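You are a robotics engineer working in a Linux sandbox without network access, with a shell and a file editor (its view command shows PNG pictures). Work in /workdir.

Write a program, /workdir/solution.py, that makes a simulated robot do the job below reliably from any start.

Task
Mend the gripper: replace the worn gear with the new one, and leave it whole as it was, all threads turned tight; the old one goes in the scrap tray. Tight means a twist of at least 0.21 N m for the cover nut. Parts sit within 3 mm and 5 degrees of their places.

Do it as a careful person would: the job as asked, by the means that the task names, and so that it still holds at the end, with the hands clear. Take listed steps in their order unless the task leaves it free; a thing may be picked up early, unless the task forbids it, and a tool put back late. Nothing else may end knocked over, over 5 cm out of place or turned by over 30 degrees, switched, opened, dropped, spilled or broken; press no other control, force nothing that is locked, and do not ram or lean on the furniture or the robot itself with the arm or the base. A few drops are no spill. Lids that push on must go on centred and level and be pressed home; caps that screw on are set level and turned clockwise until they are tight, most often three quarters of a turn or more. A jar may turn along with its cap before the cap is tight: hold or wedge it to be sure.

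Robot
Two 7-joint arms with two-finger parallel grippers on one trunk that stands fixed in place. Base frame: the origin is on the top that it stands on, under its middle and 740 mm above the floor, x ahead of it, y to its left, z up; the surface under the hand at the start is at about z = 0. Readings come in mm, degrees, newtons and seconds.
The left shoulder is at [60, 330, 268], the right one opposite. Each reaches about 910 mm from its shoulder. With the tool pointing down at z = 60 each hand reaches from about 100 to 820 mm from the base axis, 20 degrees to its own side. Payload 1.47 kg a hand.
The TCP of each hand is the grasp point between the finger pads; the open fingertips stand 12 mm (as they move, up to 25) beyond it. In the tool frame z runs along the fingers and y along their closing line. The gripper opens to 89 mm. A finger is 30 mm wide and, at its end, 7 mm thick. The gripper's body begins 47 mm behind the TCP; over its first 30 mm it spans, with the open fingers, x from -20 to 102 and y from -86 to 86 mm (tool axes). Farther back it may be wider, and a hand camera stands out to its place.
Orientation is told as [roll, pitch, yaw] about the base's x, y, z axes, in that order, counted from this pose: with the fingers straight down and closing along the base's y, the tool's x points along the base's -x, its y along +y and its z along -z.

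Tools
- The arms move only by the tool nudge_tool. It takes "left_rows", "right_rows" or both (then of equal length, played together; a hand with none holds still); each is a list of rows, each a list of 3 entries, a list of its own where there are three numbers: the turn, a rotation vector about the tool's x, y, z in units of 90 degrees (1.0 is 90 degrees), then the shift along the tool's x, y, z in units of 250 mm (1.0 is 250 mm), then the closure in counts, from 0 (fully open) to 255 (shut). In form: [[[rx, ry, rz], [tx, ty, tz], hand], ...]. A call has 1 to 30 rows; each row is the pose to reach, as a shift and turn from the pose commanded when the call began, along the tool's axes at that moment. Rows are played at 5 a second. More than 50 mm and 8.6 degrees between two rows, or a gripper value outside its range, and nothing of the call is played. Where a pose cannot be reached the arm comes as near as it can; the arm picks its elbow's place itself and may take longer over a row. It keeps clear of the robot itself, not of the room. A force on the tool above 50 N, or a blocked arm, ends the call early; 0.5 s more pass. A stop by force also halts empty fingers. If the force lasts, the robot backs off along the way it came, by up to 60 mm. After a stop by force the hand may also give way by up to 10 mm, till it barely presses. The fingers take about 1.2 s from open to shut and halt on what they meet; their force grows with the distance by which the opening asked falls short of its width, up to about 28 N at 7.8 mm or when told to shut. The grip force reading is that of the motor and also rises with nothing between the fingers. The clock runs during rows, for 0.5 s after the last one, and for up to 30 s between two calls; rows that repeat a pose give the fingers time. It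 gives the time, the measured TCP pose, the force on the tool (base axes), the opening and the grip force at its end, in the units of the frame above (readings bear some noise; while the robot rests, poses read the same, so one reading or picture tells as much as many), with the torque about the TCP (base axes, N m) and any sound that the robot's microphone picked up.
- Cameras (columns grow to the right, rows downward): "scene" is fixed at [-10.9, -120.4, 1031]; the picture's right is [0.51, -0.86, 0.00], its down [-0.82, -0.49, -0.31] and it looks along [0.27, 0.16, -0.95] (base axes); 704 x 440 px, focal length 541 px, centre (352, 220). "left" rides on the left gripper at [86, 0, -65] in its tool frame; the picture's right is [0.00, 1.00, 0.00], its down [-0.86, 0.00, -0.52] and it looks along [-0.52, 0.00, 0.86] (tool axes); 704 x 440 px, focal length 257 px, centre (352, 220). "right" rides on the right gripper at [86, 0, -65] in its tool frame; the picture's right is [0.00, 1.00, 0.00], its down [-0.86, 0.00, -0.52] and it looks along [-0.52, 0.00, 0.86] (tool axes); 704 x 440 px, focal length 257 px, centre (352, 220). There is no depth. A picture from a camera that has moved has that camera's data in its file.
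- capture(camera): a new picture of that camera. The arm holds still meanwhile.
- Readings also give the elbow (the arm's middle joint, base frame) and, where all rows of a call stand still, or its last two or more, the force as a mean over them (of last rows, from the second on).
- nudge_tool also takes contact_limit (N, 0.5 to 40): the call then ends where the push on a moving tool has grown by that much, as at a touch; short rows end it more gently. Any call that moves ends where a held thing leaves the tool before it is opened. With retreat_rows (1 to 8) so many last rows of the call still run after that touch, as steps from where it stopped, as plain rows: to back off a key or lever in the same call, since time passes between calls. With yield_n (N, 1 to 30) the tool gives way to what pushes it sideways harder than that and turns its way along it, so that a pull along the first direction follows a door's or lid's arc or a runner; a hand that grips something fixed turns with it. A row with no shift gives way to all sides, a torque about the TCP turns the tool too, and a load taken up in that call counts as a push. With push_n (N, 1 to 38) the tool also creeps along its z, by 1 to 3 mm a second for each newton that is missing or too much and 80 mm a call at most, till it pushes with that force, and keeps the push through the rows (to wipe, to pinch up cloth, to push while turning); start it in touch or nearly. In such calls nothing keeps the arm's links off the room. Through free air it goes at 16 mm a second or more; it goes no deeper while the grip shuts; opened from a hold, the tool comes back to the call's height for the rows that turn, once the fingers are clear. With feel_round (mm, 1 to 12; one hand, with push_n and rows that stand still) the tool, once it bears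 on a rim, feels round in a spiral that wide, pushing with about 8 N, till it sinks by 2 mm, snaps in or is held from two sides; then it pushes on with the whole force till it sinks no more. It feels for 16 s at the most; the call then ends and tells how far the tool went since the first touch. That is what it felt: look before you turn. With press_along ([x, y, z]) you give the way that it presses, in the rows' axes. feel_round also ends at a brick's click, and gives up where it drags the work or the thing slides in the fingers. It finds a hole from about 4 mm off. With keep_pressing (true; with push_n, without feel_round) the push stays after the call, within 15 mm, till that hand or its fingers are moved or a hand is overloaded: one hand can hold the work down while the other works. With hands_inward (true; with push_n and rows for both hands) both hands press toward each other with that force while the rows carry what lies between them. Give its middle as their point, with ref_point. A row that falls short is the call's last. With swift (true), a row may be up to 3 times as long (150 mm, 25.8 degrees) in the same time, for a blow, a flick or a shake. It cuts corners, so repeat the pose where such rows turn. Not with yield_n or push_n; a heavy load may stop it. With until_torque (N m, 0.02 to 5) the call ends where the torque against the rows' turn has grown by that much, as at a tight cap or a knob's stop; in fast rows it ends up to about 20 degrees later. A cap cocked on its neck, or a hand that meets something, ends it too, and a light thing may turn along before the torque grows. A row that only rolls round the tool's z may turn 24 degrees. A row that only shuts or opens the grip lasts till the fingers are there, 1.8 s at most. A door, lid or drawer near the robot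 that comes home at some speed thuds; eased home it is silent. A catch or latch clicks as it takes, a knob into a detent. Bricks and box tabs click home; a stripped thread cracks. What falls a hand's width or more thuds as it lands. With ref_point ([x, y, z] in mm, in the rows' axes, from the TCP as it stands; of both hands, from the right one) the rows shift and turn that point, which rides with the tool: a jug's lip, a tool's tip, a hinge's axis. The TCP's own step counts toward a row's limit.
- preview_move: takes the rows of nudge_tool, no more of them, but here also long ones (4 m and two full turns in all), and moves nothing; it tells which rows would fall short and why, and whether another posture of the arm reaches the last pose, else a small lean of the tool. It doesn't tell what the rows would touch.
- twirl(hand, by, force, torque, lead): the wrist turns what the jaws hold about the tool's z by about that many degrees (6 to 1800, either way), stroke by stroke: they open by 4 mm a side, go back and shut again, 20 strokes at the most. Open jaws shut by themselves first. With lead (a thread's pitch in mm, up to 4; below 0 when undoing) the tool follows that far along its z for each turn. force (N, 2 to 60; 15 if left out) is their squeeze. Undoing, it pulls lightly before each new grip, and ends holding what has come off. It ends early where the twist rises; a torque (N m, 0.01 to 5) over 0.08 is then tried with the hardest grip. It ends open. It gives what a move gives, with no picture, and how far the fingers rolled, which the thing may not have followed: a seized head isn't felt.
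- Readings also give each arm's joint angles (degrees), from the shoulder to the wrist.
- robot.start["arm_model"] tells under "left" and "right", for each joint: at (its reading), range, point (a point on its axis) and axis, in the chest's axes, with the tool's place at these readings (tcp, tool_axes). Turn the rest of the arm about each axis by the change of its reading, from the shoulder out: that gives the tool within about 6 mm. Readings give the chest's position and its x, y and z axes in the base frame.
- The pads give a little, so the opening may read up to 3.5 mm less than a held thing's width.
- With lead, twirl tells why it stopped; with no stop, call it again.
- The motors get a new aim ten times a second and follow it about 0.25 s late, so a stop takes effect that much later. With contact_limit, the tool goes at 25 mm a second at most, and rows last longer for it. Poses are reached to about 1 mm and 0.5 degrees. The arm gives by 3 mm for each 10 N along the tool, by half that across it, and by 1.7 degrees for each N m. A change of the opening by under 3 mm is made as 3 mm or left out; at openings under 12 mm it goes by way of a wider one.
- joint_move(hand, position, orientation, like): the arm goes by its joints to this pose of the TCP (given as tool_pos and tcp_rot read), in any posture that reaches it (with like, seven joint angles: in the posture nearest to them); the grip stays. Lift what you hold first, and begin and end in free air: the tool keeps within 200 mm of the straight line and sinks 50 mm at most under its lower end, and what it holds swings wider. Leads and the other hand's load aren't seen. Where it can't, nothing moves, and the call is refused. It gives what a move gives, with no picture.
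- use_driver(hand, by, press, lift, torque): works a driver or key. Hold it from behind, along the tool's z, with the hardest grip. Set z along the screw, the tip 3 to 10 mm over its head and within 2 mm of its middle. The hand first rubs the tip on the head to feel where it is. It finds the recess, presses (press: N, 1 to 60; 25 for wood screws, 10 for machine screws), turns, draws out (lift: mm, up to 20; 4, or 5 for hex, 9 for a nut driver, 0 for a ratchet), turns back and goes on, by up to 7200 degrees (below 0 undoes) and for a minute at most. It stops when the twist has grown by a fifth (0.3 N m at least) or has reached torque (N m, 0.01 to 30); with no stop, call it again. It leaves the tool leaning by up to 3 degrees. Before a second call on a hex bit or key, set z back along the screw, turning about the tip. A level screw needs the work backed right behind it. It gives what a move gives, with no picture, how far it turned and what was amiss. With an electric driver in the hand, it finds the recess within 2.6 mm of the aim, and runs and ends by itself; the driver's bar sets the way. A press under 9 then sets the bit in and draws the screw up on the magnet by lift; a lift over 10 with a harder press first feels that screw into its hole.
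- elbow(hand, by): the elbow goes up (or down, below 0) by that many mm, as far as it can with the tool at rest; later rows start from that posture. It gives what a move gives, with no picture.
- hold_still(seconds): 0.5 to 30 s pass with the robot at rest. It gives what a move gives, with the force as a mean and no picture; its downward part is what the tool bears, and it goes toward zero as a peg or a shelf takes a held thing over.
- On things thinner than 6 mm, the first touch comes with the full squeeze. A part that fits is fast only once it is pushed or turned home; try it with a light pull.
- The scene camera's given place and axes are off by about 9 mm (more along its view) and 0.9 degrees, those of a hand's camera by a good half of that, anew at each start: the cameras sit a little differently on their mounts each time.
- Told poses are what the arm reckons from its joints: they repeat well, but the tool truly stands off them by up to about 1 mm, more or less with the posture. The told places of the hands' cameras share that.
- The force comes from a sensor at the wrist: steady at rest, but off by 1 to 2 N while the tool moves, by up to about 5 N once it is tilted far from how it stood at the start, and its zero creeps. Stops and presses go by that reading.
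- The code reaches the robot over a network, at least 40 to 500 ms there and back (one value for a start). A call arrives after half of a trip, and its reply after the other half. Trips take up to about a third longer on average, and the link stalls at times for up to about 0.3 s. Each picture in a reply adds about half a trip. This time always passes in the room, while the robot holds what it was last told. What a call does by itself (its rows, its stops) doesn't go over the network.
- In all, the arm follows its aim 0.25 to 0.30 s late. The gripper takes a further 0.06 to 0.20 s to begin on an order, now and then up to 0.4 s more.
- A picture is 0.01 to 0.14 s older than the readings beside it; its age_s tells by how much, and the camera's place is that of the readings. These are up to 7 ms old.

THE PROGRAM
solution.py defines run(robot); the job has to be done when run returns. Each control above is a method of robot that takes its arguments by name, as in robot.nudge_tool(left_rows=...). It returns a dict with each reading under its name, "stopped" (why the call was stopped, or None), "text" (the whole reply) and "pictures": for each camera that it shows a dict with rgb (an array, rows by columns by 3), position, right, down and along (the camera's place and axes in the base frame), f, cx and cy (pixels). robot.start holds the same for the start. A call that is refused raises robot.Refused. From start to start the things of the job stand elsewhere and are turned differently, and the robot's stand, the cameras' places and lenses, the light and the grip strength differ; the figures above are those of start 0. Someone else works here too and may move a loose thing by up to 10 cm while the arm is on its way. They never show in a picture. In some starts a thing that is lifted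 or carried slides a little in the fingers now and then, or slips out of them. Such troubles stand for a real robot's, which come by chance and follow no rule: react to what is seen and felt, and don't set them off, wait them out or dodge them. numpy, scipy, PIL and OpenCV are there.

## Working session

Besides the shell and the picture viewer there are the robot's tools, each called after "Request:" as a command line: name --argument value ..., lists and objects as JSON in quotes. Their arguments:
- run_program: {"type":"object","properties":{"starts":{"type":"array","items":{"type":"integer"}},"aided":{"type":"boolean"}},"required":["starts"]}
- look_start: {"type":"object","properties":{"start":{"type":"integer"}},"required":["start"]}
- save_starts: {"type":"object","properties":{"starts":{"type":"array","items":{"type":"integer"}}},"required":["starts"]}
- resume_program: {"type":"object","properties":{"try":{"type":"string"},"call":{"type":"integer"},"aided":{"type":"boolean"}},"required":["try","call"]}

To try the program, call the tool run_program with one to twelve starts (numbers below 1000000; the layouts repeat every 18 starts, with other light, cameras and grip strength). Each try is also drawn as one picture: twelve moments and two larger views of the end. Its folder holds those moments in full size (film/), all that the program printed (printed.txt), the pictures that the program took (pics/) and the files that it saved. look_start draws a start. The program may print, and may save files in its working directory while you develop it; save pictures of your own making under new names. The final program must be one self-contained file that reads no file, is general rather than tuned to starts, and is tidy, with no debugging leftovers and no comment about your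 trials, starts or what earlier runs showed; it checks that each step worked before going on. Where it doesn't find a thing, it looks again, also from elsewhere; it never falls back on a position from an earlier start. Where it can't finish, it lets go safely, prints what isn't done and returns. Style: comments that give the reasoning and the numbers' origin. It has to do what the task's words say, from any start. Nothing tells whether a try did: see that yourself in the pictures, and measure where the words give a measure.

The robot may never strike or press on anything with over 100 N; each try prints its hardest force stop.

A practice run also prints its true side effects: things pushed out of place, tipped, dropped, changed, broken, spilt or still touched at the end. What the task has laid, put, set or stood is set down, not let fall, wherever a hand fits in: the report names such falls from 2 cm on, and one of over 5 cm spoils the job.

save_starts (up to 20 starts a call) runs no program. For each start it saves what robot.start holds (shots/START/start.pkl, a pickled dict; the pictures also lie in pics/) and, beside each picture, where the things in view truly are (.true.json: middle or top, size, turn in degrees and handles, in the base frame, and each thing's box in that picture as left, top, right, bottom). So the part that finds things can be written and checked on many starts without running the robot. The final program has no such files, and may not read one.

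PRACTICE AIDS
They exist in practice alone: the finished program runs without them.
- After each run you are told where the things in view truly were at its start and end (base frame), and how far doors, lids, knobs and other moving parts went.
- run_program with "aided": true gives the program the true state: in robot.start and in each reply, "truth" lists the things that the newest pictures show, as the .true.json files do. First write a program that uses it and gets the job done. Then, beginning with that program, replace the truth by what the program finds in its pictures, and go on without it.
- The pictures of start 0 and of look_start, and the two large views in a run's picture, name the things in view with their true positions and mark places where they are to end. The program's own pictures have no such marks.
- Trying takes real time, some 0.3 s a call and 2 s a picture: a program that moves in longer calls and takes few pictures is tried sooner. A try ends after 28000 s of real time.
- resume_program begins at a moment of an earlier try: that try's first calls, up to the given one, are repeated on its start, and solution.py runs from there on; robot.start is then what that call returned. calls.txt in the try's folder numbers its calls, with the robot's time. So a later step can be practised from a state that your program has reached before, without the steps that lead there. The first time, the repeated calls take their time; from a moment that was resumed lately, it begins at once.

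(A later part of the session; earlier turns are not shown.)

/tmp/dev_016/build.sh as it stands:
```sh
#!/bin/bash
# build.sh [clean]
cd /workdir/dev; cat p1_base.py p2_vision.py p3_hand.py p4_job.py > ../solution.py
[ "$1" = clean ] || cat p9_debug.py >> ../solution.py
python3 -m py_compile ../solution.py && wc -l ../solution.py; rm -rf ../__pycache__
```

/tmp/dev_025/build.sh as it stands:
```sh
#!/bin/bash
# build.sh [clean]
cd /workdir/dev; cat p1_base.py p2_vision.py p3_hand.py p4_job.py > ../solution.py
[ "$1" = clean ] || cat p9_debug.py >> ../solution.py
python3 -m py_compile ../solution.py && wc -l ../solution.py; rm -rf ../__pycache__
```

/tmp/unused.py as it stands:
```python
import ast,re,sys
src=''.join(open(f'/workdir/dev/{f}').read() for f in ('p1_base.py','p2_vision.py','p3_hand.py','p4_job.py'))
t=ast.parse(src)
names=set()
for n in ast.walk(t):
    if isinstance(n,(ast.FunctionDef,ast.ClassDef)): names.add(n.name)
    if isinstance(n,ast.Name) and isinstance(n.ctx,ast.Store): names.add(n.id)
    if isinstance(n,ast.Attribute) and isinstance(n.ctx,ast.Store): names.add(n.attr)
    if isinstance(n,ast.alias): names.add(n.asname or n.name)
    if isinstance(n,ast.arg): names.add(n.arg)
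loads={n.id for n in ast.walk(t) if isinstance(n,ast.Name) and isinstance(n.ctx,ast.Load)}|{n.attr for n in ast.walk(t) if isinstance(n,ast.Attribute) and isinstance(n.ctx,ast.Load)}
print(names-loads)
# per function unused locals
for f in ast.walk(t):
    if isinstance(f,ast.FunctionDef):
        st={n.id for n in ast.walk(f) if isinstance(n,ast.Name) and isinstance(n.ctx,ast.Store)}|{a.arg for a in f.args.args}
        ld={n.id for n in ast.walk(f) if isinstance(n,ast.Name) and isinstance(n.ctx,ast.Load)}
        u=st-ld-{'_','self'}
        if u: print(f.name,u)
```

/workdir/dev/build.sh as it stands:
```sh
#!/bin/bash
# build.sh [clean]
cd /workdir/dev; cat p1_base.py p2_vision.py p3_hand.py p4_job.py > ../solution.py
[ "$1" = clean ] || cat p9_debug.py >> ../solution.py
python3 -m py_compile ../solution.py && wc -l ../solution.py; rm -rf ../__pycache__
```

```bash
cd /workdir; dev/build.sh clean; python3 /tmp/unused.py; awk 'length>120' solution.py | wc -l; python3 -m pyflakes solution.py 2>&1 | head; md5sum solution.py
```

```text
1490 ../solution.py
{'run', '_'}
0
python3.13: No module named pyflakes
0b6d3a139253635ac13da054ec629238  solution.py
```

Request:
run_program --starts '[134,135,136,137,138,139,140,141,142,143,144,145]'

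```text
start 134: the program ran to its end; ended at 1092 s after 220 calls; force stops 0; side effects: none; picture: runs/060_start134/film.png
truly, at the start (base frame, mm): short jaw middle [216.0, 103.0, 46.0], turned -90.0 degrees; long jaw middle [236.0, 137.0, 46.0], turned -90.0 degrees; new gear middle [272.0, 245.0, 11.0], turned -80.0 degrees; gripper cover middle [275.0, 120.0, 60.0], turned -90.0 degrees; cover nut middle [275.0, 182.0, 63.0], turned -90.0 degrees; cover nut middle [275.0, 58.0, 63.0], turned -90.0 degrees; grip scrap top [235.0, -260.0, 4.0], turned -90.0 degrees; gripper leaflet middle [510.0, 209.0, 133.0], turned -76.0 degrees; scrap tray middle [235.0, -260.0, 15.0], turned -90.0 degrees
truly, at the end (base frame, mm): short jaw middle [216.0, 103.0, 46.0], turned -90.0 degrees; long jaw middle [236.0, 137.0, 46.0], turned -90.0 degrees; new gear middle [275.0, 120.0, 50.0], turned 28.0 degrees; gripper cover middle [275.0, 121.0, 60.0], turned -90.0 degrees; cover nut middle [275.0, 182.0, 62.0], turned 46.0 degrees; cover nut middle [275.0, 58.0, 62.0], turned -171.0 degrees; worn gear middle [239.0, -259.0, 15.0], turned -131.0 degrees; grip scrap top [235.0, -260.0, 4.0], turned -90.0 degrees; gripper leaflet middle [510.0, 209.0, 133.0], turned -76.0 degrees
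The second nut has slipped out of the fingers.

start 135: the program ran to its end; ended at 1228 s after 262 calls; force stops 0; side effects: none; picture: runs/060_start135/film.png
truly, at the start (base frame, mm): short jaw middle [316.0, 102.0, 46.0], turned -90.0 degrees; long jaw middle [337.0, 137.0, 46.0], turned -90.0 degrees; new gear middle [256.0, 338.0, 11.0], turned 20.0 degrees; gripper cover middle [375.0, 120.0, 60.0], turned -90.0 degrees; cover nut middle [375.0, 182.0, 63.0], turned -90.0 degrees; cover nut middle [375.0, 58.0, 63.0], turned -90.0 degrees; grip scrap top [335.0, -260.0, 4.0], turned -90.0 degrees; scrap tray middle [335.0, -260.0, 15.0], turned -90.0 degrees; gripper leaflet middle [604.0, 234.0, 133.0], turned -74.0 degrees
truly, at the end (base frame, mm): short jaw middle [316.0, 102.0, 46.0], turned -90.0 degrees; long jaw middle [337.0, 137.0, 46.0], turned -90.0 degrees; new gear middle [375.0, 120.0, 50.0], turned -30.0 degrees; gripper cover middle [375.0, 120.0, 60.0], turned -90.0 degrees; cover nut middle [375.0, 182.0, 62.0], turned -18.0 degrees; cover nut middle [375.0, 58.0, 62.0], turned -28.0 degrees; gripper leaflet middle [604.0, 234.0, 133.0], turned -74.0 degrees
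The new gear has slipped out of the fingers.

start 136: the program ran to its end; ended at 1221 s after 244 calls; force stops 0; side effects: none; picture: runs/060_start136/film.png
truly, at the start (base frame, mm): short jaw middle [216.0, 103.0, 46.0], turned -90.0 degrees; long jaw middle [236.0, 137.0, 46.0], turned -90.0 degrees; new gear middle [365.0, 341.0, 11.0], turned 43.0 degrees; gripper cover middle [275.0, 120.0, 60.0], turned -90.0 degrees; cover nut middle [275.0, 182.0, 63.0], turned -90.0 degrees; cover nut middle [275.0, 58.0, 63.0], turned -90.0 degrees; gripper leaflet middle [548.0, 56.0, 133.0], turned -85.0 degrees
truly, at the end (base frame, mm): short jaw middle [216.0, 102.0, 46.0], turned -90.0 degrees; long jaw middle [237.0, 138.0, 46.0], turned -90.0 degrees; new gear middle [275.0, 120.0, 50.0], turned 121.0 degrees; gripper cover middle [275.0, 120.0, 60.0], turned -91.0 degrees; cover nut middle [275.0, 182.0, 62.0], turned -56.0 degrees; cover nut middle [275.0, 58.0, 62.0], turned -43.0 degrees; worn gear middle [238.0, -258.0, 15.0], turned -131.0 degrees; grip scrap top [235.0, -260.0, 4.0], turned -90.0 degrees; gripper leaflet middle [548.0, 56.0, 133.0], turned -85.0 degrees

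start 137: the program ran to its end; ended at 1071 s after 207 calls; force stops 0; side effects: none; picture: runs/060_start137/film.png
truly, at the start (base frame, mm): short jaw middle [316.0, 103.0, 46.0], turned -90.0 degrees; long jaw middle [336.0, 137.0, 46.0], turned -90.0 degrees; new gear middle [201.0, 129.0, 11.0], turned 149.0 degrees; gripper cover middle [375.0, 120.0, 60.0], turned -90.0 degrees; cover nut middle [375.0, 182.0, 63.0], turned -90.0 degrees; cover nut middle [375.0, 58.0, 63.0], turned -90.0 degrees; grip scrap top [335.0, -260.0, 4.0], turned -90.0 degrees; gripper leaflet middle [612.0, 53.0, 133.0], turned -94.0 degrees; scrap tray middle [335.0, -260.0, 15.0], turned -90.0 degrees
truly, at the end (base frame, mm): short jaw middle [316.0, 102.0, 46.0], turned -90.0 degrees; long jaw middle [337.0, 137.0, 46.0], turned -90.0 degrees; new gear middle [375.0, 120.0, 50.0], turned 2.0 degrees; gripper cover middle [375.0, 120.0, 60.0], turned -89.0 degrees; cover nut middle [375.0, 182.0, 62.0], turned -100.0 degrees; cover nut middle [375.0, 58.0, 62.0], turned -168.0 degrees; grip scrap top [335.0, -260.0, 4.0], turned -90.0 degrees; gripper leaflet middle [612.0, 53.0, 133.0], turned -94.0 degrees
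The second nut has slipped out of the fingers.
The first nut has slipped out of the fingers.

start 138: the program ran to its end; ended at 1161 s after 217 calls; force stops 0; side effects: none; picture: runs/060_start138/film.png
truly, at the start (base frame, mm): short jaw middle [316.0, 102.0, 46.0], turned -90.0 degrees; long jaw middle [337.0, 137.0, 46.0], turned -90.0 degrees; new gear middle [397.0, 278.0, 11.0], turned 144.0 degrees; gripper cover middle [375.0, 120.0, 60.0], turned -90.0 degrees; cover nut middle [375.0, 182.0, 63.0], turned -90.0 degrees; cover nut middle [375.0, 58.0, 63.0], turned -90.0 degrees; grip scrap top [335.0, -260.0, 4.0], turned -90.0 degrees; gripper leaflet middle [590.0, 6.0, 133.0], turned -110.0 degrees; scrap tray middle [335.0, -260.0, 15.0], turned -90.0 degrees
truly, at the end (base frame, mm): short jaw middle [316.0, 102.0, 46.0], turned -90.0 degrees; long jaw middle [337.0, 137.0, 46.0], turned -90.0 degrees; new gear middle [375.0, 120.0, 50.0], turned 150.0 degrees; gripper cover middle [375.0, 120.0, 60.0], turned -90.0 degrees; cover nut middle [375.0, 182.0, 62.0], turned 56.0 degrees; cover nut middle [375.0, 58.0, 62.0], turned -38.0 degrees; gripper leaflet middle [590.0, 6.0, 133.0], turned -110.0 degrees
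The first nut has slipped out of the fingers.

start 139: the program ran to its end; ended at 1183 s after 230 calls; force stops 0; side effects: none; picture: runs/060_start139/film.png
truly, at the start (base frame, mm): short jaw middle [166.0, 152.0, 46.0], turned -90.0 degrees; long jaw middle [187.0, 187.0, 46.0], turned -90.0 degrees; gripper cover middle [225.0, 170.0, 60.0], turned -90.0 degrees; cover nut middle [225.0, 232.0, 63.0], turned -90.0 degrees; cover nut middle [225.0, 108.0, 63.0], turned -90.0 degrees; grip scrap top [185.0, -210.0, 4.0], turned -90.0 degrees; gripper leaflet middle [440.0, 273.0, 133.0], turned -81.0 degrees
truly, at the end (base frame, mm): short jaw middle [166.0, 152.0, 46.0], turned -90.0 degrees; long jaw middle [187.0, 187.0, 46.0], turned -90.0 degrees; new gear middle [225.0, 169.0, 50.0], turned 120.0 degrees; gripper cover middle [225.0, 171.0, 60.0], turned -90.0 degrees; cover nut middle [225.0, 232.0, 62.0], turned 115.0 degrees; cover nut middle [225.0, 108.0, 62.0], turned -2.0 degrees; worn gear middle [189.0, -213.0, 15.0], turned -102.0 degrees; grip scrap top [185.0, -210.0, 4.0], turned -90.0 degrees; gripper leaflet middle [440.0, 273.0, 133.0], turned -81.0 degrees
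The new gear has slipped out of the fingers.

start 140: the program ran to its end; ended at 1155 s after 239 calls; force stops 0; side effects: none; picture: runs/060_start140/film.png
truly, at the start (base frame, mm): short jaw middle [316.0, 102.0, 46.0], turned -90.0 degrees; long jaw middle [337.0, 137.0, 46.0], turned -90.0 degrees; new gear middle [268.0, 311.0, 11.0], turned -1.0 degrees; gripper cover middle [375.0, 120.0, 60.0], turned -90.0 degrees; cover nut middle [375.0, 182.0, 63.0], turned -90.0 degrees; cover nut middle [375.0, 58.0, 63.0], turned -90.0 degrees; grip scrap top [335.0, -260.0, 4.0], turned -90.0 degrees; gripper leaflet middle [609.0, 114.0, 133.0], turned -87.0 degrees; scrap tray middle [335.0, -260.0, 15.0], turned -90.0 degrees
truly, at the end (base frame, mm): short jaw middle [316.0, 102.0, 46.0], turned -90.0 degrees; long jaw middle [337.0, 137.0, 46.0], turned -90.0 degrees; new gear middle [375.0, 120.0, 50.0], turned 30.0 degrees; gripper cover middle [375.0, 119.0, 60.0], turned -90.0 degrees; cover nut middle [375.0, 182.0, 62.0], turned -144.0 degrees; cover nut middle [375.0, 58.0, 62.0], turned -29.0 degrees; worn gear middle [335.0, -260.0, 15.0], turned -130.0 degrees; grip scrap top [335.0, -260.0, 4.0], turned -90.0 degrees; gripper leaflet middle [609.0, 114.0, 133.0], turned -87.0 degrees

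start 141: the program ran to its end; ended at 1201 s after 216 calls; force stops 0; side effects: none; picture: runs/060_start141/film.png
truly, at the start (base frame, mm): short jaw middle [216.0, 153.0, 46.0], turned -90.0 degrees; long jaw middle [236.0, 187.0, 46.0], turned -90.0 degrees; new gear middle [253.0, 401.0, 11.0], turned 114.0 degrees; gripper cover middle [275.0, 170.0, 60.0], turned -90.0 degrees; cover nut middle [275.0, 232.0, 63.0], turned -90.0 degrees; cover nut middle [275.0, 108.0, 63.0], turned -90.0 degrees; grip scrap top [235.0, -210.0, 4.0], turned -90.0 degrees; gripper leaflet middle [515.0, 267.0, 133.0], turned -82.0 degrees
truly, at the end (base frame, mm): short jaw middle [216.0, 153.0, 46.0], turned -90.0 degrees; long jaw middle [236.0, 187.0, 46.0], turned -90.0 degrees; new gear middle [275.0, 170.0, 50.0], turned 59.0 degrees; gripper cover middle [275.0, 170.0, 60.0], turned -90.0 degrees; cover nut middle [275.0, 232.0, 62.0], turned -78.0 degrees; cover nut middle [275.0, 108.0, 62.0], turned 60.0 degrees; worn gear middle [235.0, -209.0, 15.0], turned -113.0 degrees; grip scrap top [236.0, -209.0, 4.0], turned -90.0 degrees; gripper leaflet middle [515.0, 267.0, 133.0], turned -82.0 degrees

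start 142: the program ran to its end; ended at 1166 s after 247 calls; force stops 0; side effects: none; picture: runs/060_start142/film.png
truly, at the start (base frame, mm): short jaw middle [316.0, 102.0, 46.0], turned -90.0 degrees; long jaw middle [337.0, 137.0, 46.0], turned -90.0 degrees; new gear middle [446.0, 615.0, 11.0], turned -159.0 degrees; gripper cover middle [375.0, 120.0, 60.0], turned -90.0 degrees; cover nut middle [375.0, 182.0, 63.0], turned -90.0 degrees; cover nut middle [375.0, 58.0, 63.0], turned -90.0 degrees; grip scrap top [335.0, -260.0, 4.0], turned -90.0 degrees; gripper leaflet middle [609.0, 77.0, 133.0], turned -102.0 degrees; scrap tray middle [335.0, -260.0, 15.0], turned -90.0 degrees
truly, at the end (base frame, mm): short jaw middle [316.0, 102.0, 46.0], turned -90.0 degrees; long jaw middle [337.0, 137.0, 46.0], turned -90.0 degrees; new gear middle [375.0, 120.0, 50.0], turned 180.0 degrees; gripper cover middle [375.0, 120.0, 60.0], turned -90.0 degrees; cover nut middle [375.0, 182.0, 62.0], turned 48.0 degrees; cover nut middle [375.0, 58.0, 62.0], turned -13.0 degrees; worn gear middle [334.0, -260.0, 15.0], turned -130.0 degrees; grip scrap top [335.0, -260.0, 4.0], turned -90.0 degrees; gripper leaflet middle [609.0, 77.0, 133.0], turned -102.0 degrees
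The second nut has slipped out of the fingers.
The second nut has slipped out of the fingers.

start 143: the program ran to its end; ended at 1117 s after 214 calls; force stops 0; side effects: none; picture: runs/060_start143/film.png
truly, at the start (base frame, mm): short jaw middle [216.0, 103.0, 46.0], turned -90.0 degrees; long jaw middle [236.0, 137.0, 46.0], turned -90.0 degrees; gripper cover middle [275.0, 120.0, 60.0], turned -90.0 degrees; cover nut middle [275.0, 182.0, 63.0], turned -90.0 degrees; cover nut middle [275.0, 58.0, 63.0], turned -90.0 degrees; grip scrap top [235.0, -260.0, 4.0], turned -90.0 degrees; gripper leaflet middle [544.0, -6.0, 133.0], turned -89.0 degrees
truly, at the end (base frame, mm): short jaw middle [216.0, 102.0, 46.0], turned -90.0 degrees; long jaw middle [237.0, 138.0, 46.0], turned -90.0 degrees; new gear middle [275.0, 120.0, 50.0], turned -118.0 degrees; gripper cover middle [275.0, 120.0, 60.0], turned -90.0 degrees; cover nut middle [275.0, 182.0, 62.0], turned 123.0 degrees; cover nut middle [275.0, 58.0, 62.0], turned -49.0 degrees; worn gear middle [237.0, -258.0, 15.0], turned -131.0 degrees; grip scrap top [235.0, -260.0, 4.0], turned -90.0 degrees; gripper leaflet middle [544.0, -6.0, 133.0], turned -89.0 degrees

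start 144: the program ran to its end; ended at 1063 s after 207 calls; force stops 0; side effects: none; picture: runs/060_start144/film.png
truly, at the start (base frame, mm): short jaw middle [316.0, 103.0, 46.0], turned -90.0 degrees; long jaw middle [336.0, 137.0, 46.0], turned -90.0 degrees; new gear middle [202.0, 304.0, 11.0], turned -178.0 degrees; gripper cover middle [375.0, 120.0, 60.0], turned -90.0 degrees; cover nut middle [375.0, 182.0, 63.0], turned -90.0 degrees; cover nut middle [375.0, 58.0, 63.0], turned -90.0 degrees; grip scrap top [335.0, -260.0, 4.0], turned -90.0 degrees; gripper leaflet middle [608.0, 202.0, 133.0], turned -84.0 degrees; scrap tray middle [335.0, -260.0, 15.0], turned -90.0 degrees
truly, at the end (base frame, mm): short jaw middle [316.0, 103.0, 46.0], turned -90.0 degrees; long jaw middle [336.0, 137.0, 46.0], turned -90.0 degrees; new gear middle [375.0, 120.0, 50.0], turned -151.0 degrees; gripper cover middle [375.0, 121.0, 60.0], turned -90.0 degrees; cover nut middle [375.0, 182.0, 62.0], turned -70.0 degrees; cover nut middle [375.0, 58.0, 62.0], turned -30.0 degrees; worn gear middle [335.0, -259.0, 15.0], turned -131.0 degrees; grip scrap top [335.0, -260.0, 4.0], turned -90.0 degrees; gripper leaflet middle [608.0, 202.0, 133.0], turned -84.0 degrees

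start 145: the program ran to its end; ended at 1167 s after 224 calls; force stops 0; side effects: none; picture: runs/060_start145/film.png
truly, at the start (base frame, mm): short jaw middle [292.0, -128.0, 46.0], turned -45.0 degrees; long jaw middle [282.0, -89.0, 46.0], turned -45.0 degrees; new gear middle [153.0, 227.0, 11.0], turned 8.0 degrees; gripper cover middle [322.0, -74.0, 60.0], turned -45.0 degrees; cover nut middle [278.0, -30.0, 63.0], turned -45.0 degrees; cover nut middle [366.0, -118.0, 63.0], turned -45.0 degrees; grip scrap top [562.0, -371.0, 4.0], turned -45.0 degrees; gripper leaflet middle [566.0, 13.0, 133.0], turned -58.0 degrees; scrap tray middle [562.0, -371.0, 15.0], turned -45.0 degrees
truly, at the end (base frame, mm): short jaw middle [292.0, -128.0, 46.0], turned -45.0 degrees; long jaw middle [282.0, -89.0, 46.0], turned -45.0 degrees; new gear middle [322.0, -74.0, 50.0], turned -46.0 degrees; gripper cover middle [322.0, -74.0, 60.0], turned -45.0 degrees; cover nut middle [278.0, -30.0, 62.0], turned -111.0 degrees; cover nut middle [366.0, -118.0, 62.0], turned 172.0 degrees; worn gear middle [562.0, -371.0, 15.0], turned -94.0 degrees; grip scrap top [562.0, -371.0, 4.0], turned -45.0 degrees; gripper leaflet middle [566.0, 13.0, 133.0], turned -58.0 degrees
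```

```bash
cd /workdir/runs; ls 060_start135 060_start135/pics | head -60; grep -n twirl 060_start135/calls.txt | tail -8 | cut -c1-260; for s in 135 137 138; do ls 060_start$s/pics/*.png | wc -l; done
```

```text
060_start135:
calls.txt
film
film.png
pics
printed.txt
solution.py

060_start135/pics:
000_left.json
000_left.png
000_right.json
000_right.png
000_scene.json
000_scene.png
006_left.json
006_left.png
007_right.json
007_right.png
011_right.json
011_right.png
013_right.json
013_right.png
016_right.json
016_right.png
019_right.json
019_right.png
022_right.json
022_right.png
024_right.json
024_right.png
028_right.json
028_right.png
036_left.json
036_left.png
038_left.json
038_left.png
041_left.json
041_left.png
043_left.json
043_left.png
125_right.json
125_right.png
133_right.json
133_right.png
135_right.json
135_right.png
138_right.json
138_right.png
140_right.json
140_right.png
147_right.json
147_right.png
161_right.json
161_right.png
172_right.json
172_right.png
174_right.json
174_right.png
176_right.json
219:219 960.3 s twirl
221:221 975.3 s twirl
223:223 992.5 s twirl
225:225 1006.0 s twirl
246:246 1107.1 s twirl
249:249 1180.9 s twirl
252:252 1202.2 s twirl
254:254 1217.1 s twirl
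41
36
36
```

View /workdir/runs/060_start135/film.png

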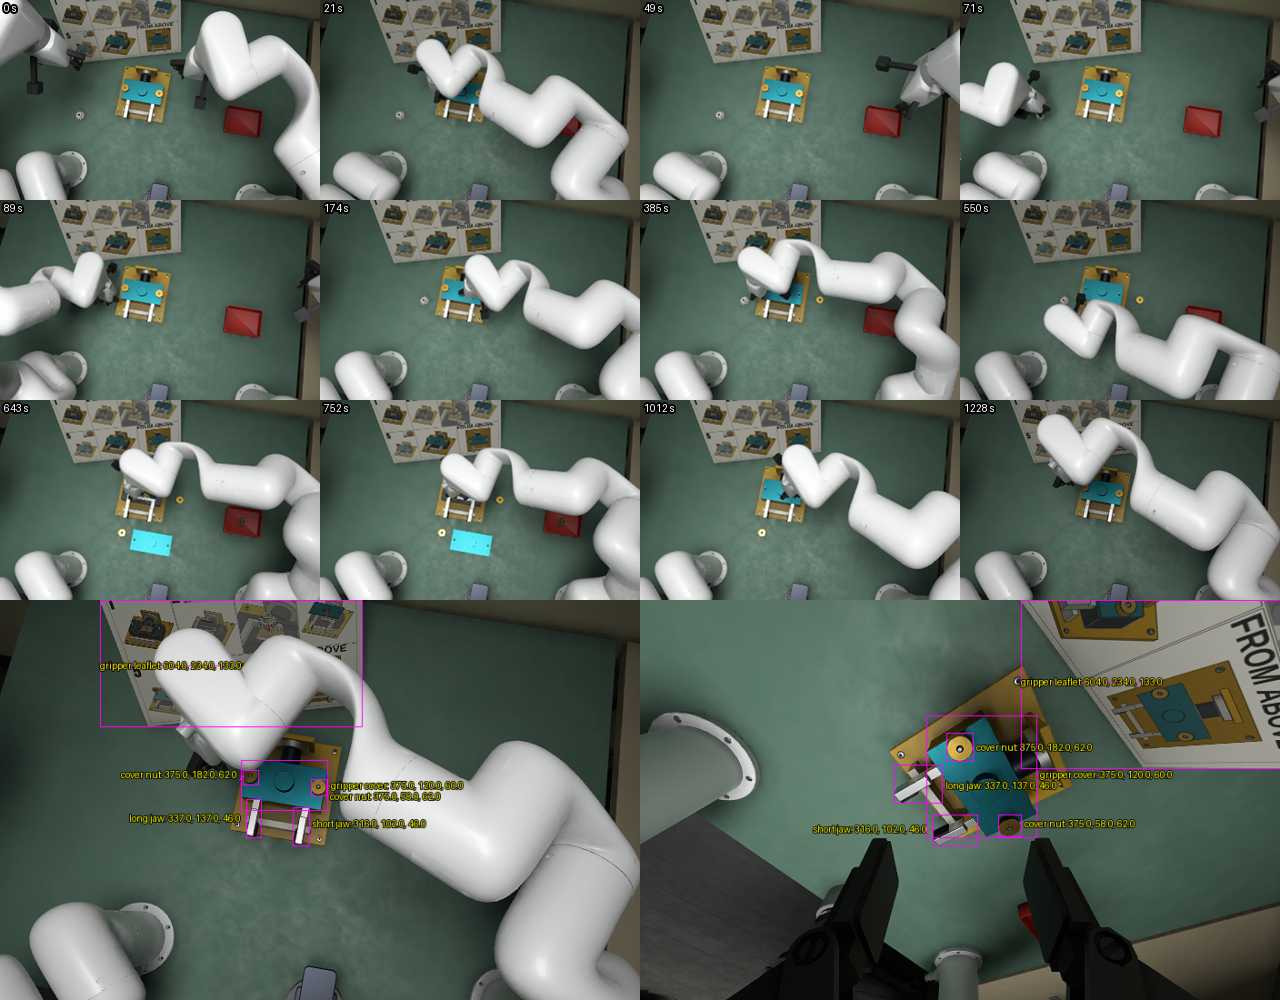

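```bash
cd /workdir/runs; ls 060_start137/film; python3 - <<'EOF'
import cv2,glob,numpy as np
rows=[]
for s in (135,137,138):
    fs=sorted(glob.glob(f'060_start{s}/film/*'))
    fs=[f for f in fs if f.endswith(('png','jpg'))]
    ims=[cv2.imread(f) for f in fs]
    ims=[i for i in ims if i.shape[:2]==(440,704)][7:12]
    rows.append(np.hstack([cv2.resize(i[150:370,380:640],None,fx=1,fy=1) for i in ims]))
cv2.imwrite('/tmp/m.png',np.vstack(rows))
EOF
```

```text
00_0s.png
01_20s.png
02_34s.png
03_114s.png
04_220s.png
05_310s.png
06_468s.png
07_520s.png
08_617s.png
09_753s.png
10_869s.png
11_1071s.pngTraceback (most recent call last):
  File "<stdin>", line 8, in <module>
    return _nx.concatenate(arrs, 1, dtype=dtype, casting=casting)
           ~~~~~~~~~~~~~~~^^^^^^^^^^^^^^^^^^^^^^^^^^^^^^^^^^^^^^^
ValueError: need at least one array to concatenate
```

View /tmp/m.png

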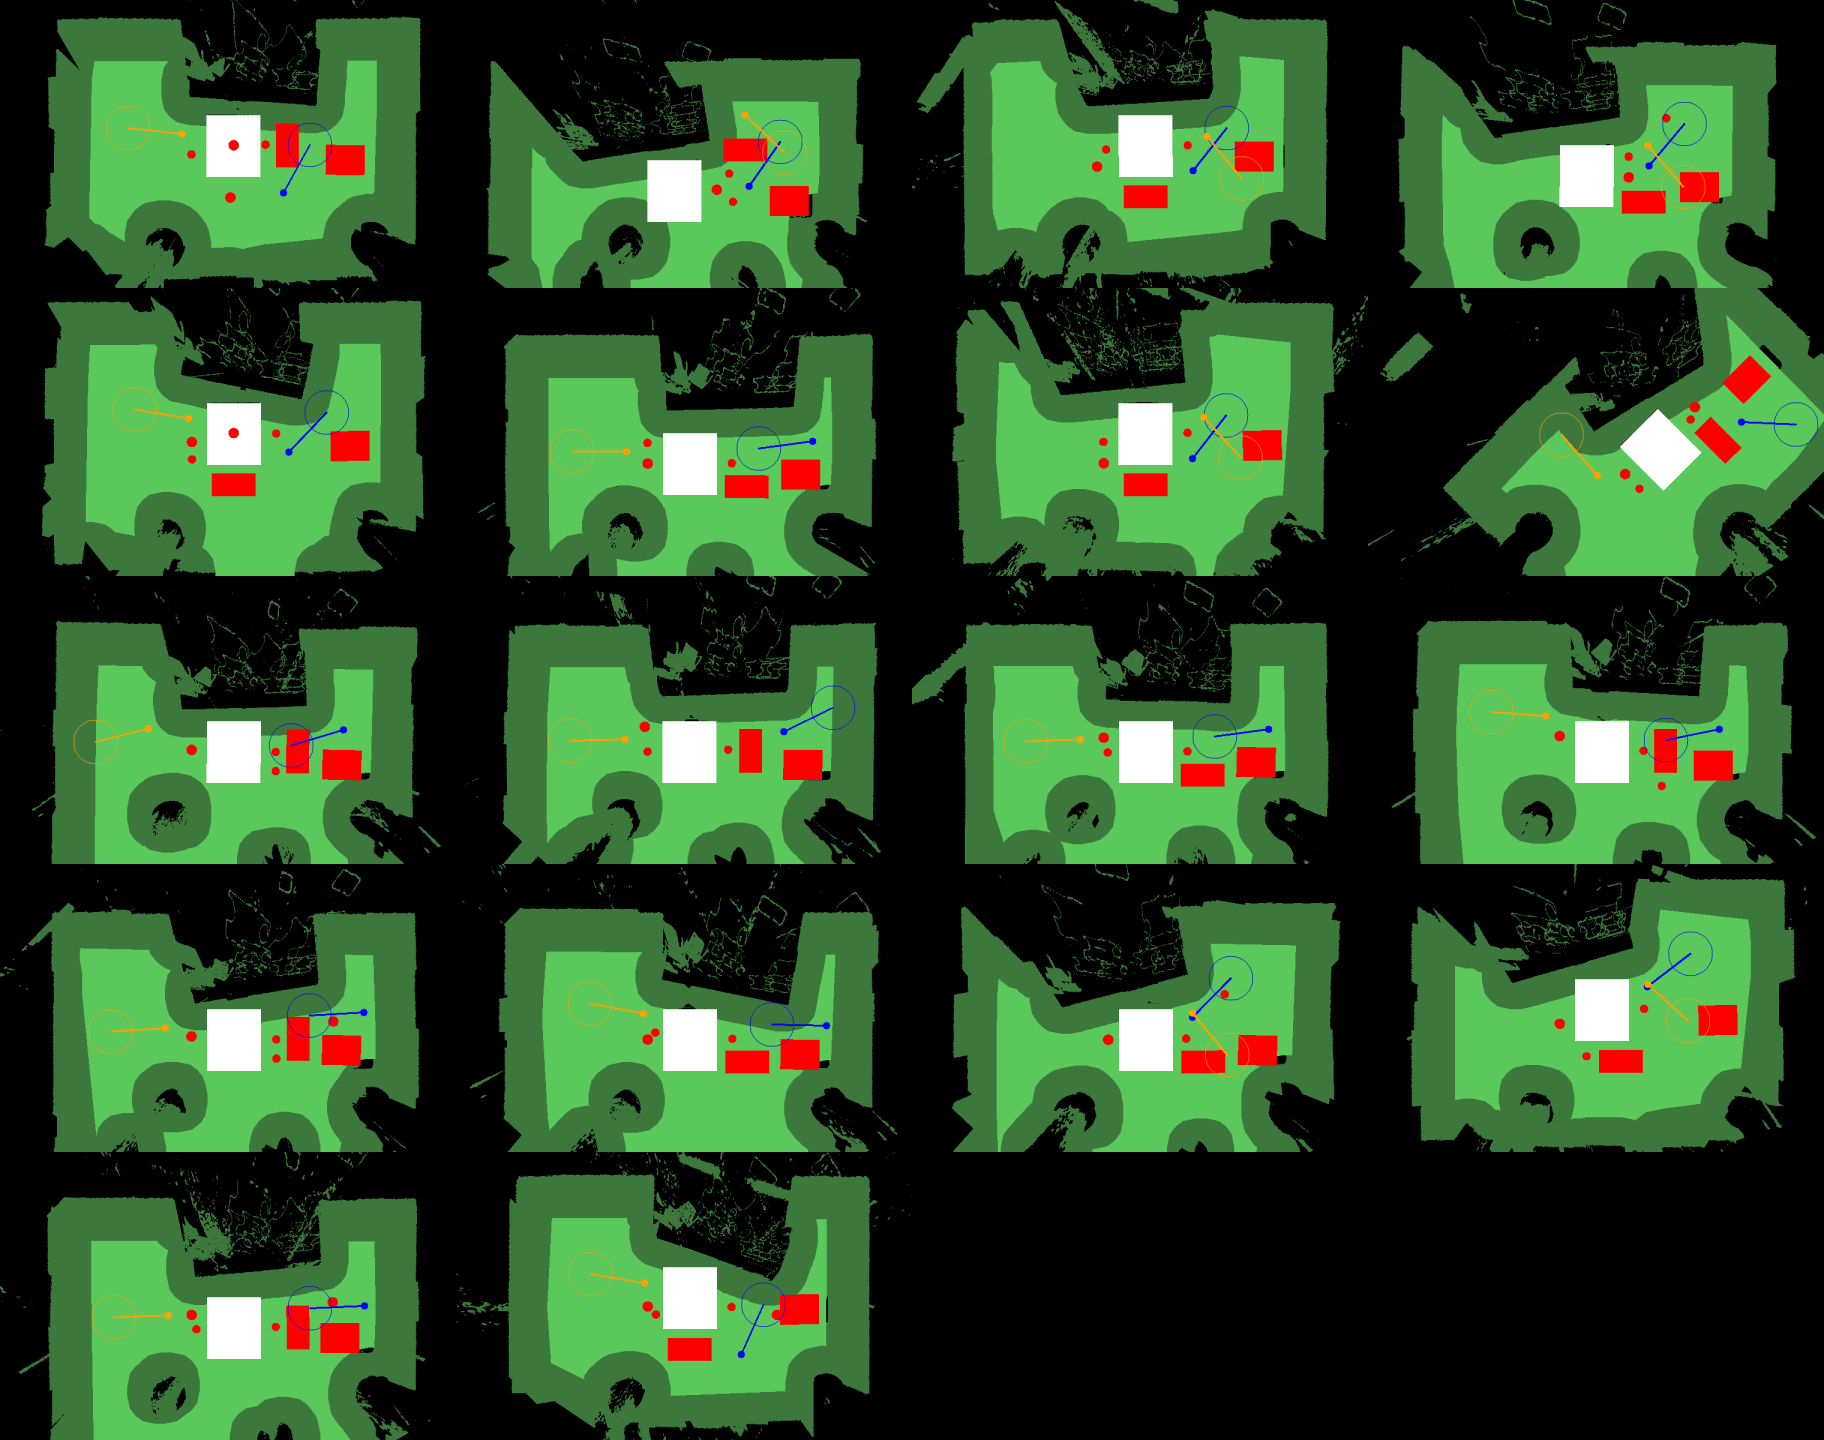

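```bash
cd /workdir/runs; python3 - <<'EOF'
import cv2,glob,numpy as np
rows=[]
for s in (135,137,138):
    fs=sorted(glob.glob(f'060_start{s}/film/*.png'))[8:12]
    ims=[cv2.imread(f) for f in fs]; print(s,[f.split('/')[-1] for f in fs],ims[0].shape)
    h,w=ims[0].shape[:2]
    rows.append(np.hstack([cv2.resize(i[int(.3*h):int(.85*h),int(.5*w):int(.95*w)],(360,275),interpolation=cv2.INTER_CUBIC) for i in ims]))
cv2.imwrite('/tmp/tray.png',np.vstack(rows))
EOF
```

```text
135 ['08_643s.png', '09_752s.png', '10_1012s.png', '11_1228s.png'] (400, 640, 3)
137 ['08_617s.png', '09_753s.png', '10_869s.png', '11_1071s.png'] (400, 640, 3)
138 ['08_599s.png', '09_700s.png', '10_940s.png', '11_1161s.png'] (400, 640, 3)
```

View /tmp/tray.png

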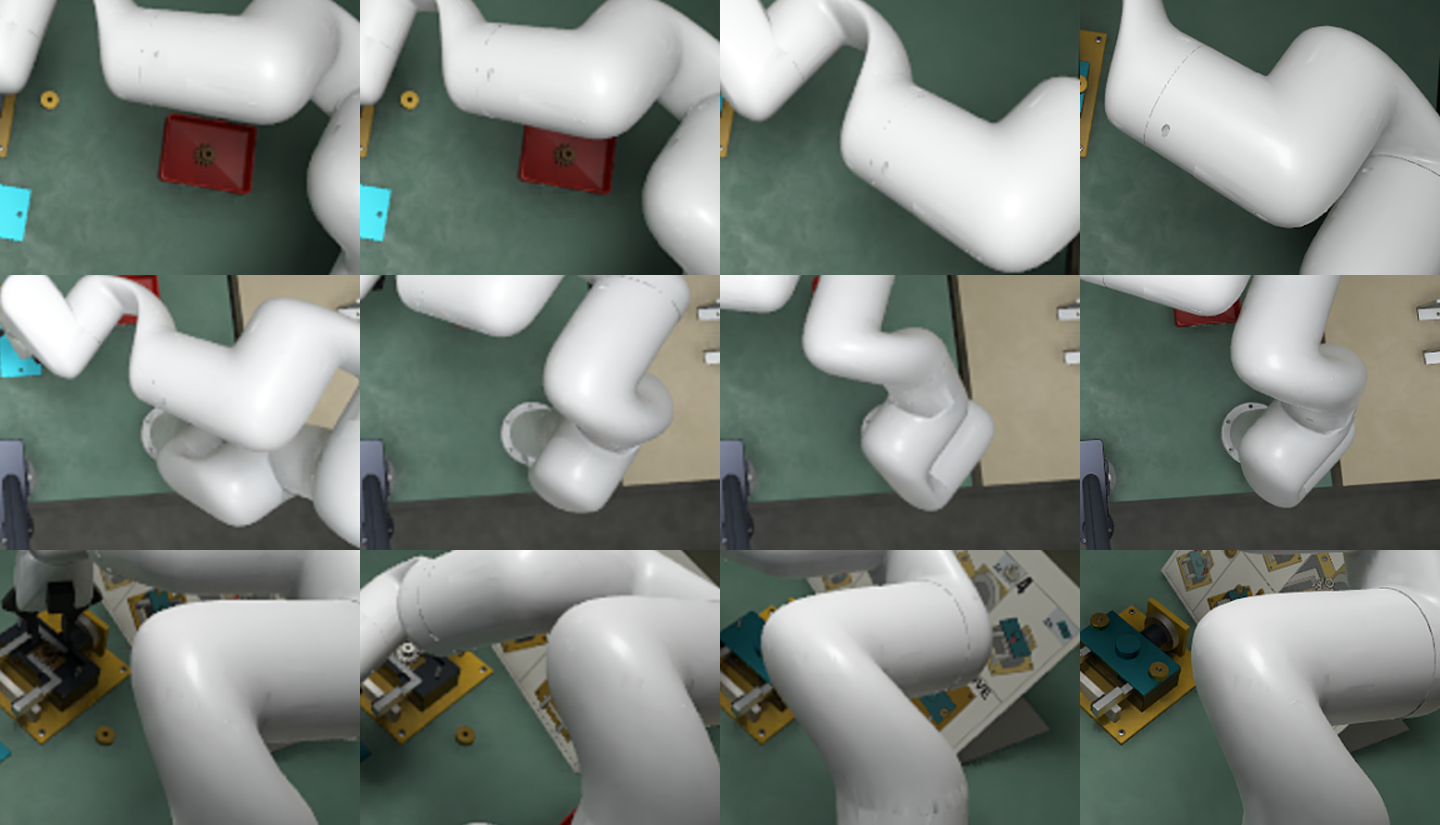

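```bash
cd /workdir/runs; cat > /tmp/trayshots.py <<'EOF'
import cv2,glob,numpy as np,sys
rows=[]
for d in sys.argv[1:]:
    fs=sorted(glob.glob(f'{d}/pics/*.png')); keep=[]
    for f in fs:
        i=cv2.imread(f).astype(float)+6
        red=(i[...,2]>2.5*i[...,1])&(i[...,2]>2.2*i[...,0])&(i[...,2]>35)
        if red.sum()>1500: keep.append(f)
    keep=keep[-4:]; print(d,[k.split('/')[-1] for k in keep], 'last pic',fs[-1].split('/')[-1])
    ims=[cv2.resize(cv2.imread(f),(440,275)) for f in keep]
    ims+= [np.zeros_like(ims[0])]*(4-len(ims))
    rows.append(np.hstack(ims))
cv2.imwrite('/tmp/tray.png',np.vstack(rows))
EOF
python3 /tmp/trayshots.py 060_start137 060_start138
```

```text
060_start137 ['158_right.png', '169_right.png', '171_right.png', '175_right.png'] last pic 233_right.png
060_start138 ['142_right.png', '170_right.png', '190_right.png', '198_right.png'] last pic 250_right.png
```

View /tmp/tray.png

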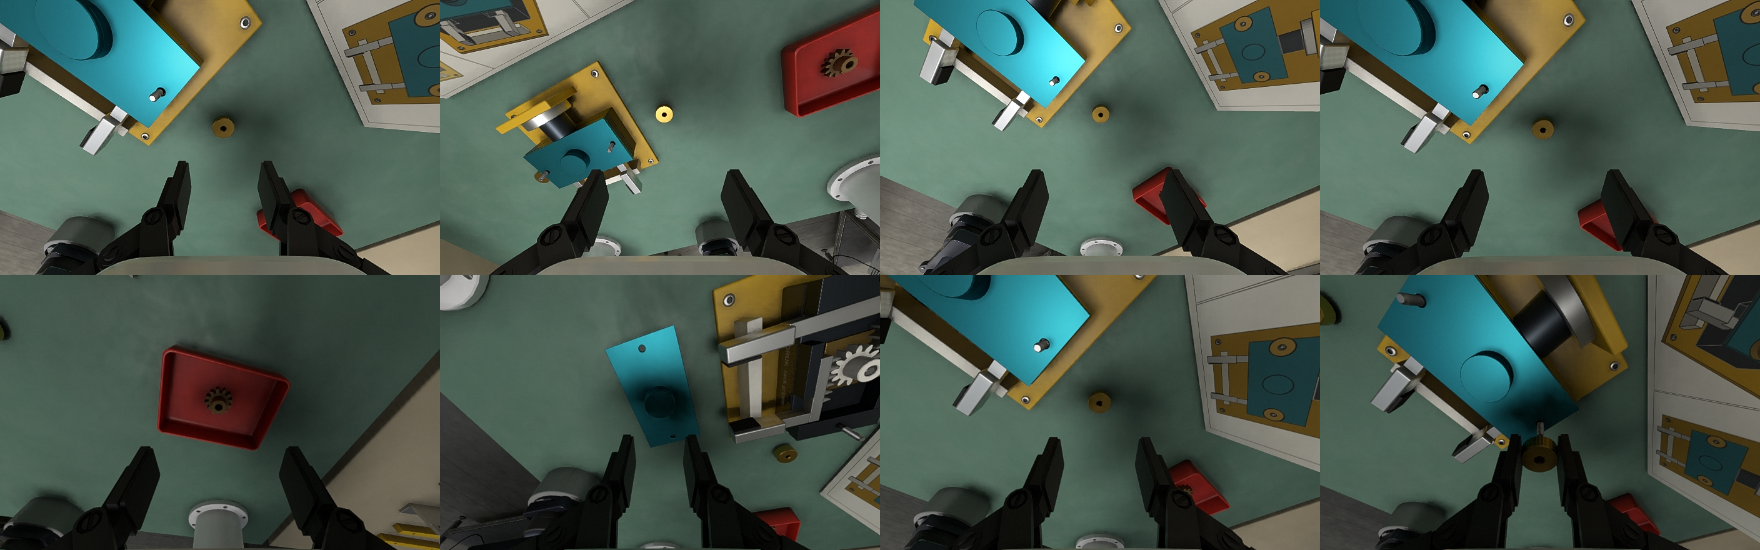

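```bash
cd /workdir; cp solution.py /tmp/good_060.py; cp solution.py dev/good_060.txt; for s in $(seq 134 145); do echo "$s: $(cat runs/060_start$s/printed.txt | tr '\n' ' ')"; done; dev/build.sh; cat dev/p8_inject.py >> solution.py; python3 -m py_compile solution.py; rm -rf __pycache__
```

```text
134: The second nut has slipped out of the fingers. 
135: The new gear has slipped out of the fingers. 
136: 
137: The second nut has slipped out of the fingers. The first nut has slipped out of the fingers. 
138: The first nut has slipped out of the fingers. 
139: The new gear has slipped out of the fingers. 
140: 
141: 
142: The second nut has slipped out of the fingers. The second nut has slipped out of the fingers. 
143: 
144: 
145: 
1567 ../solution.py
```

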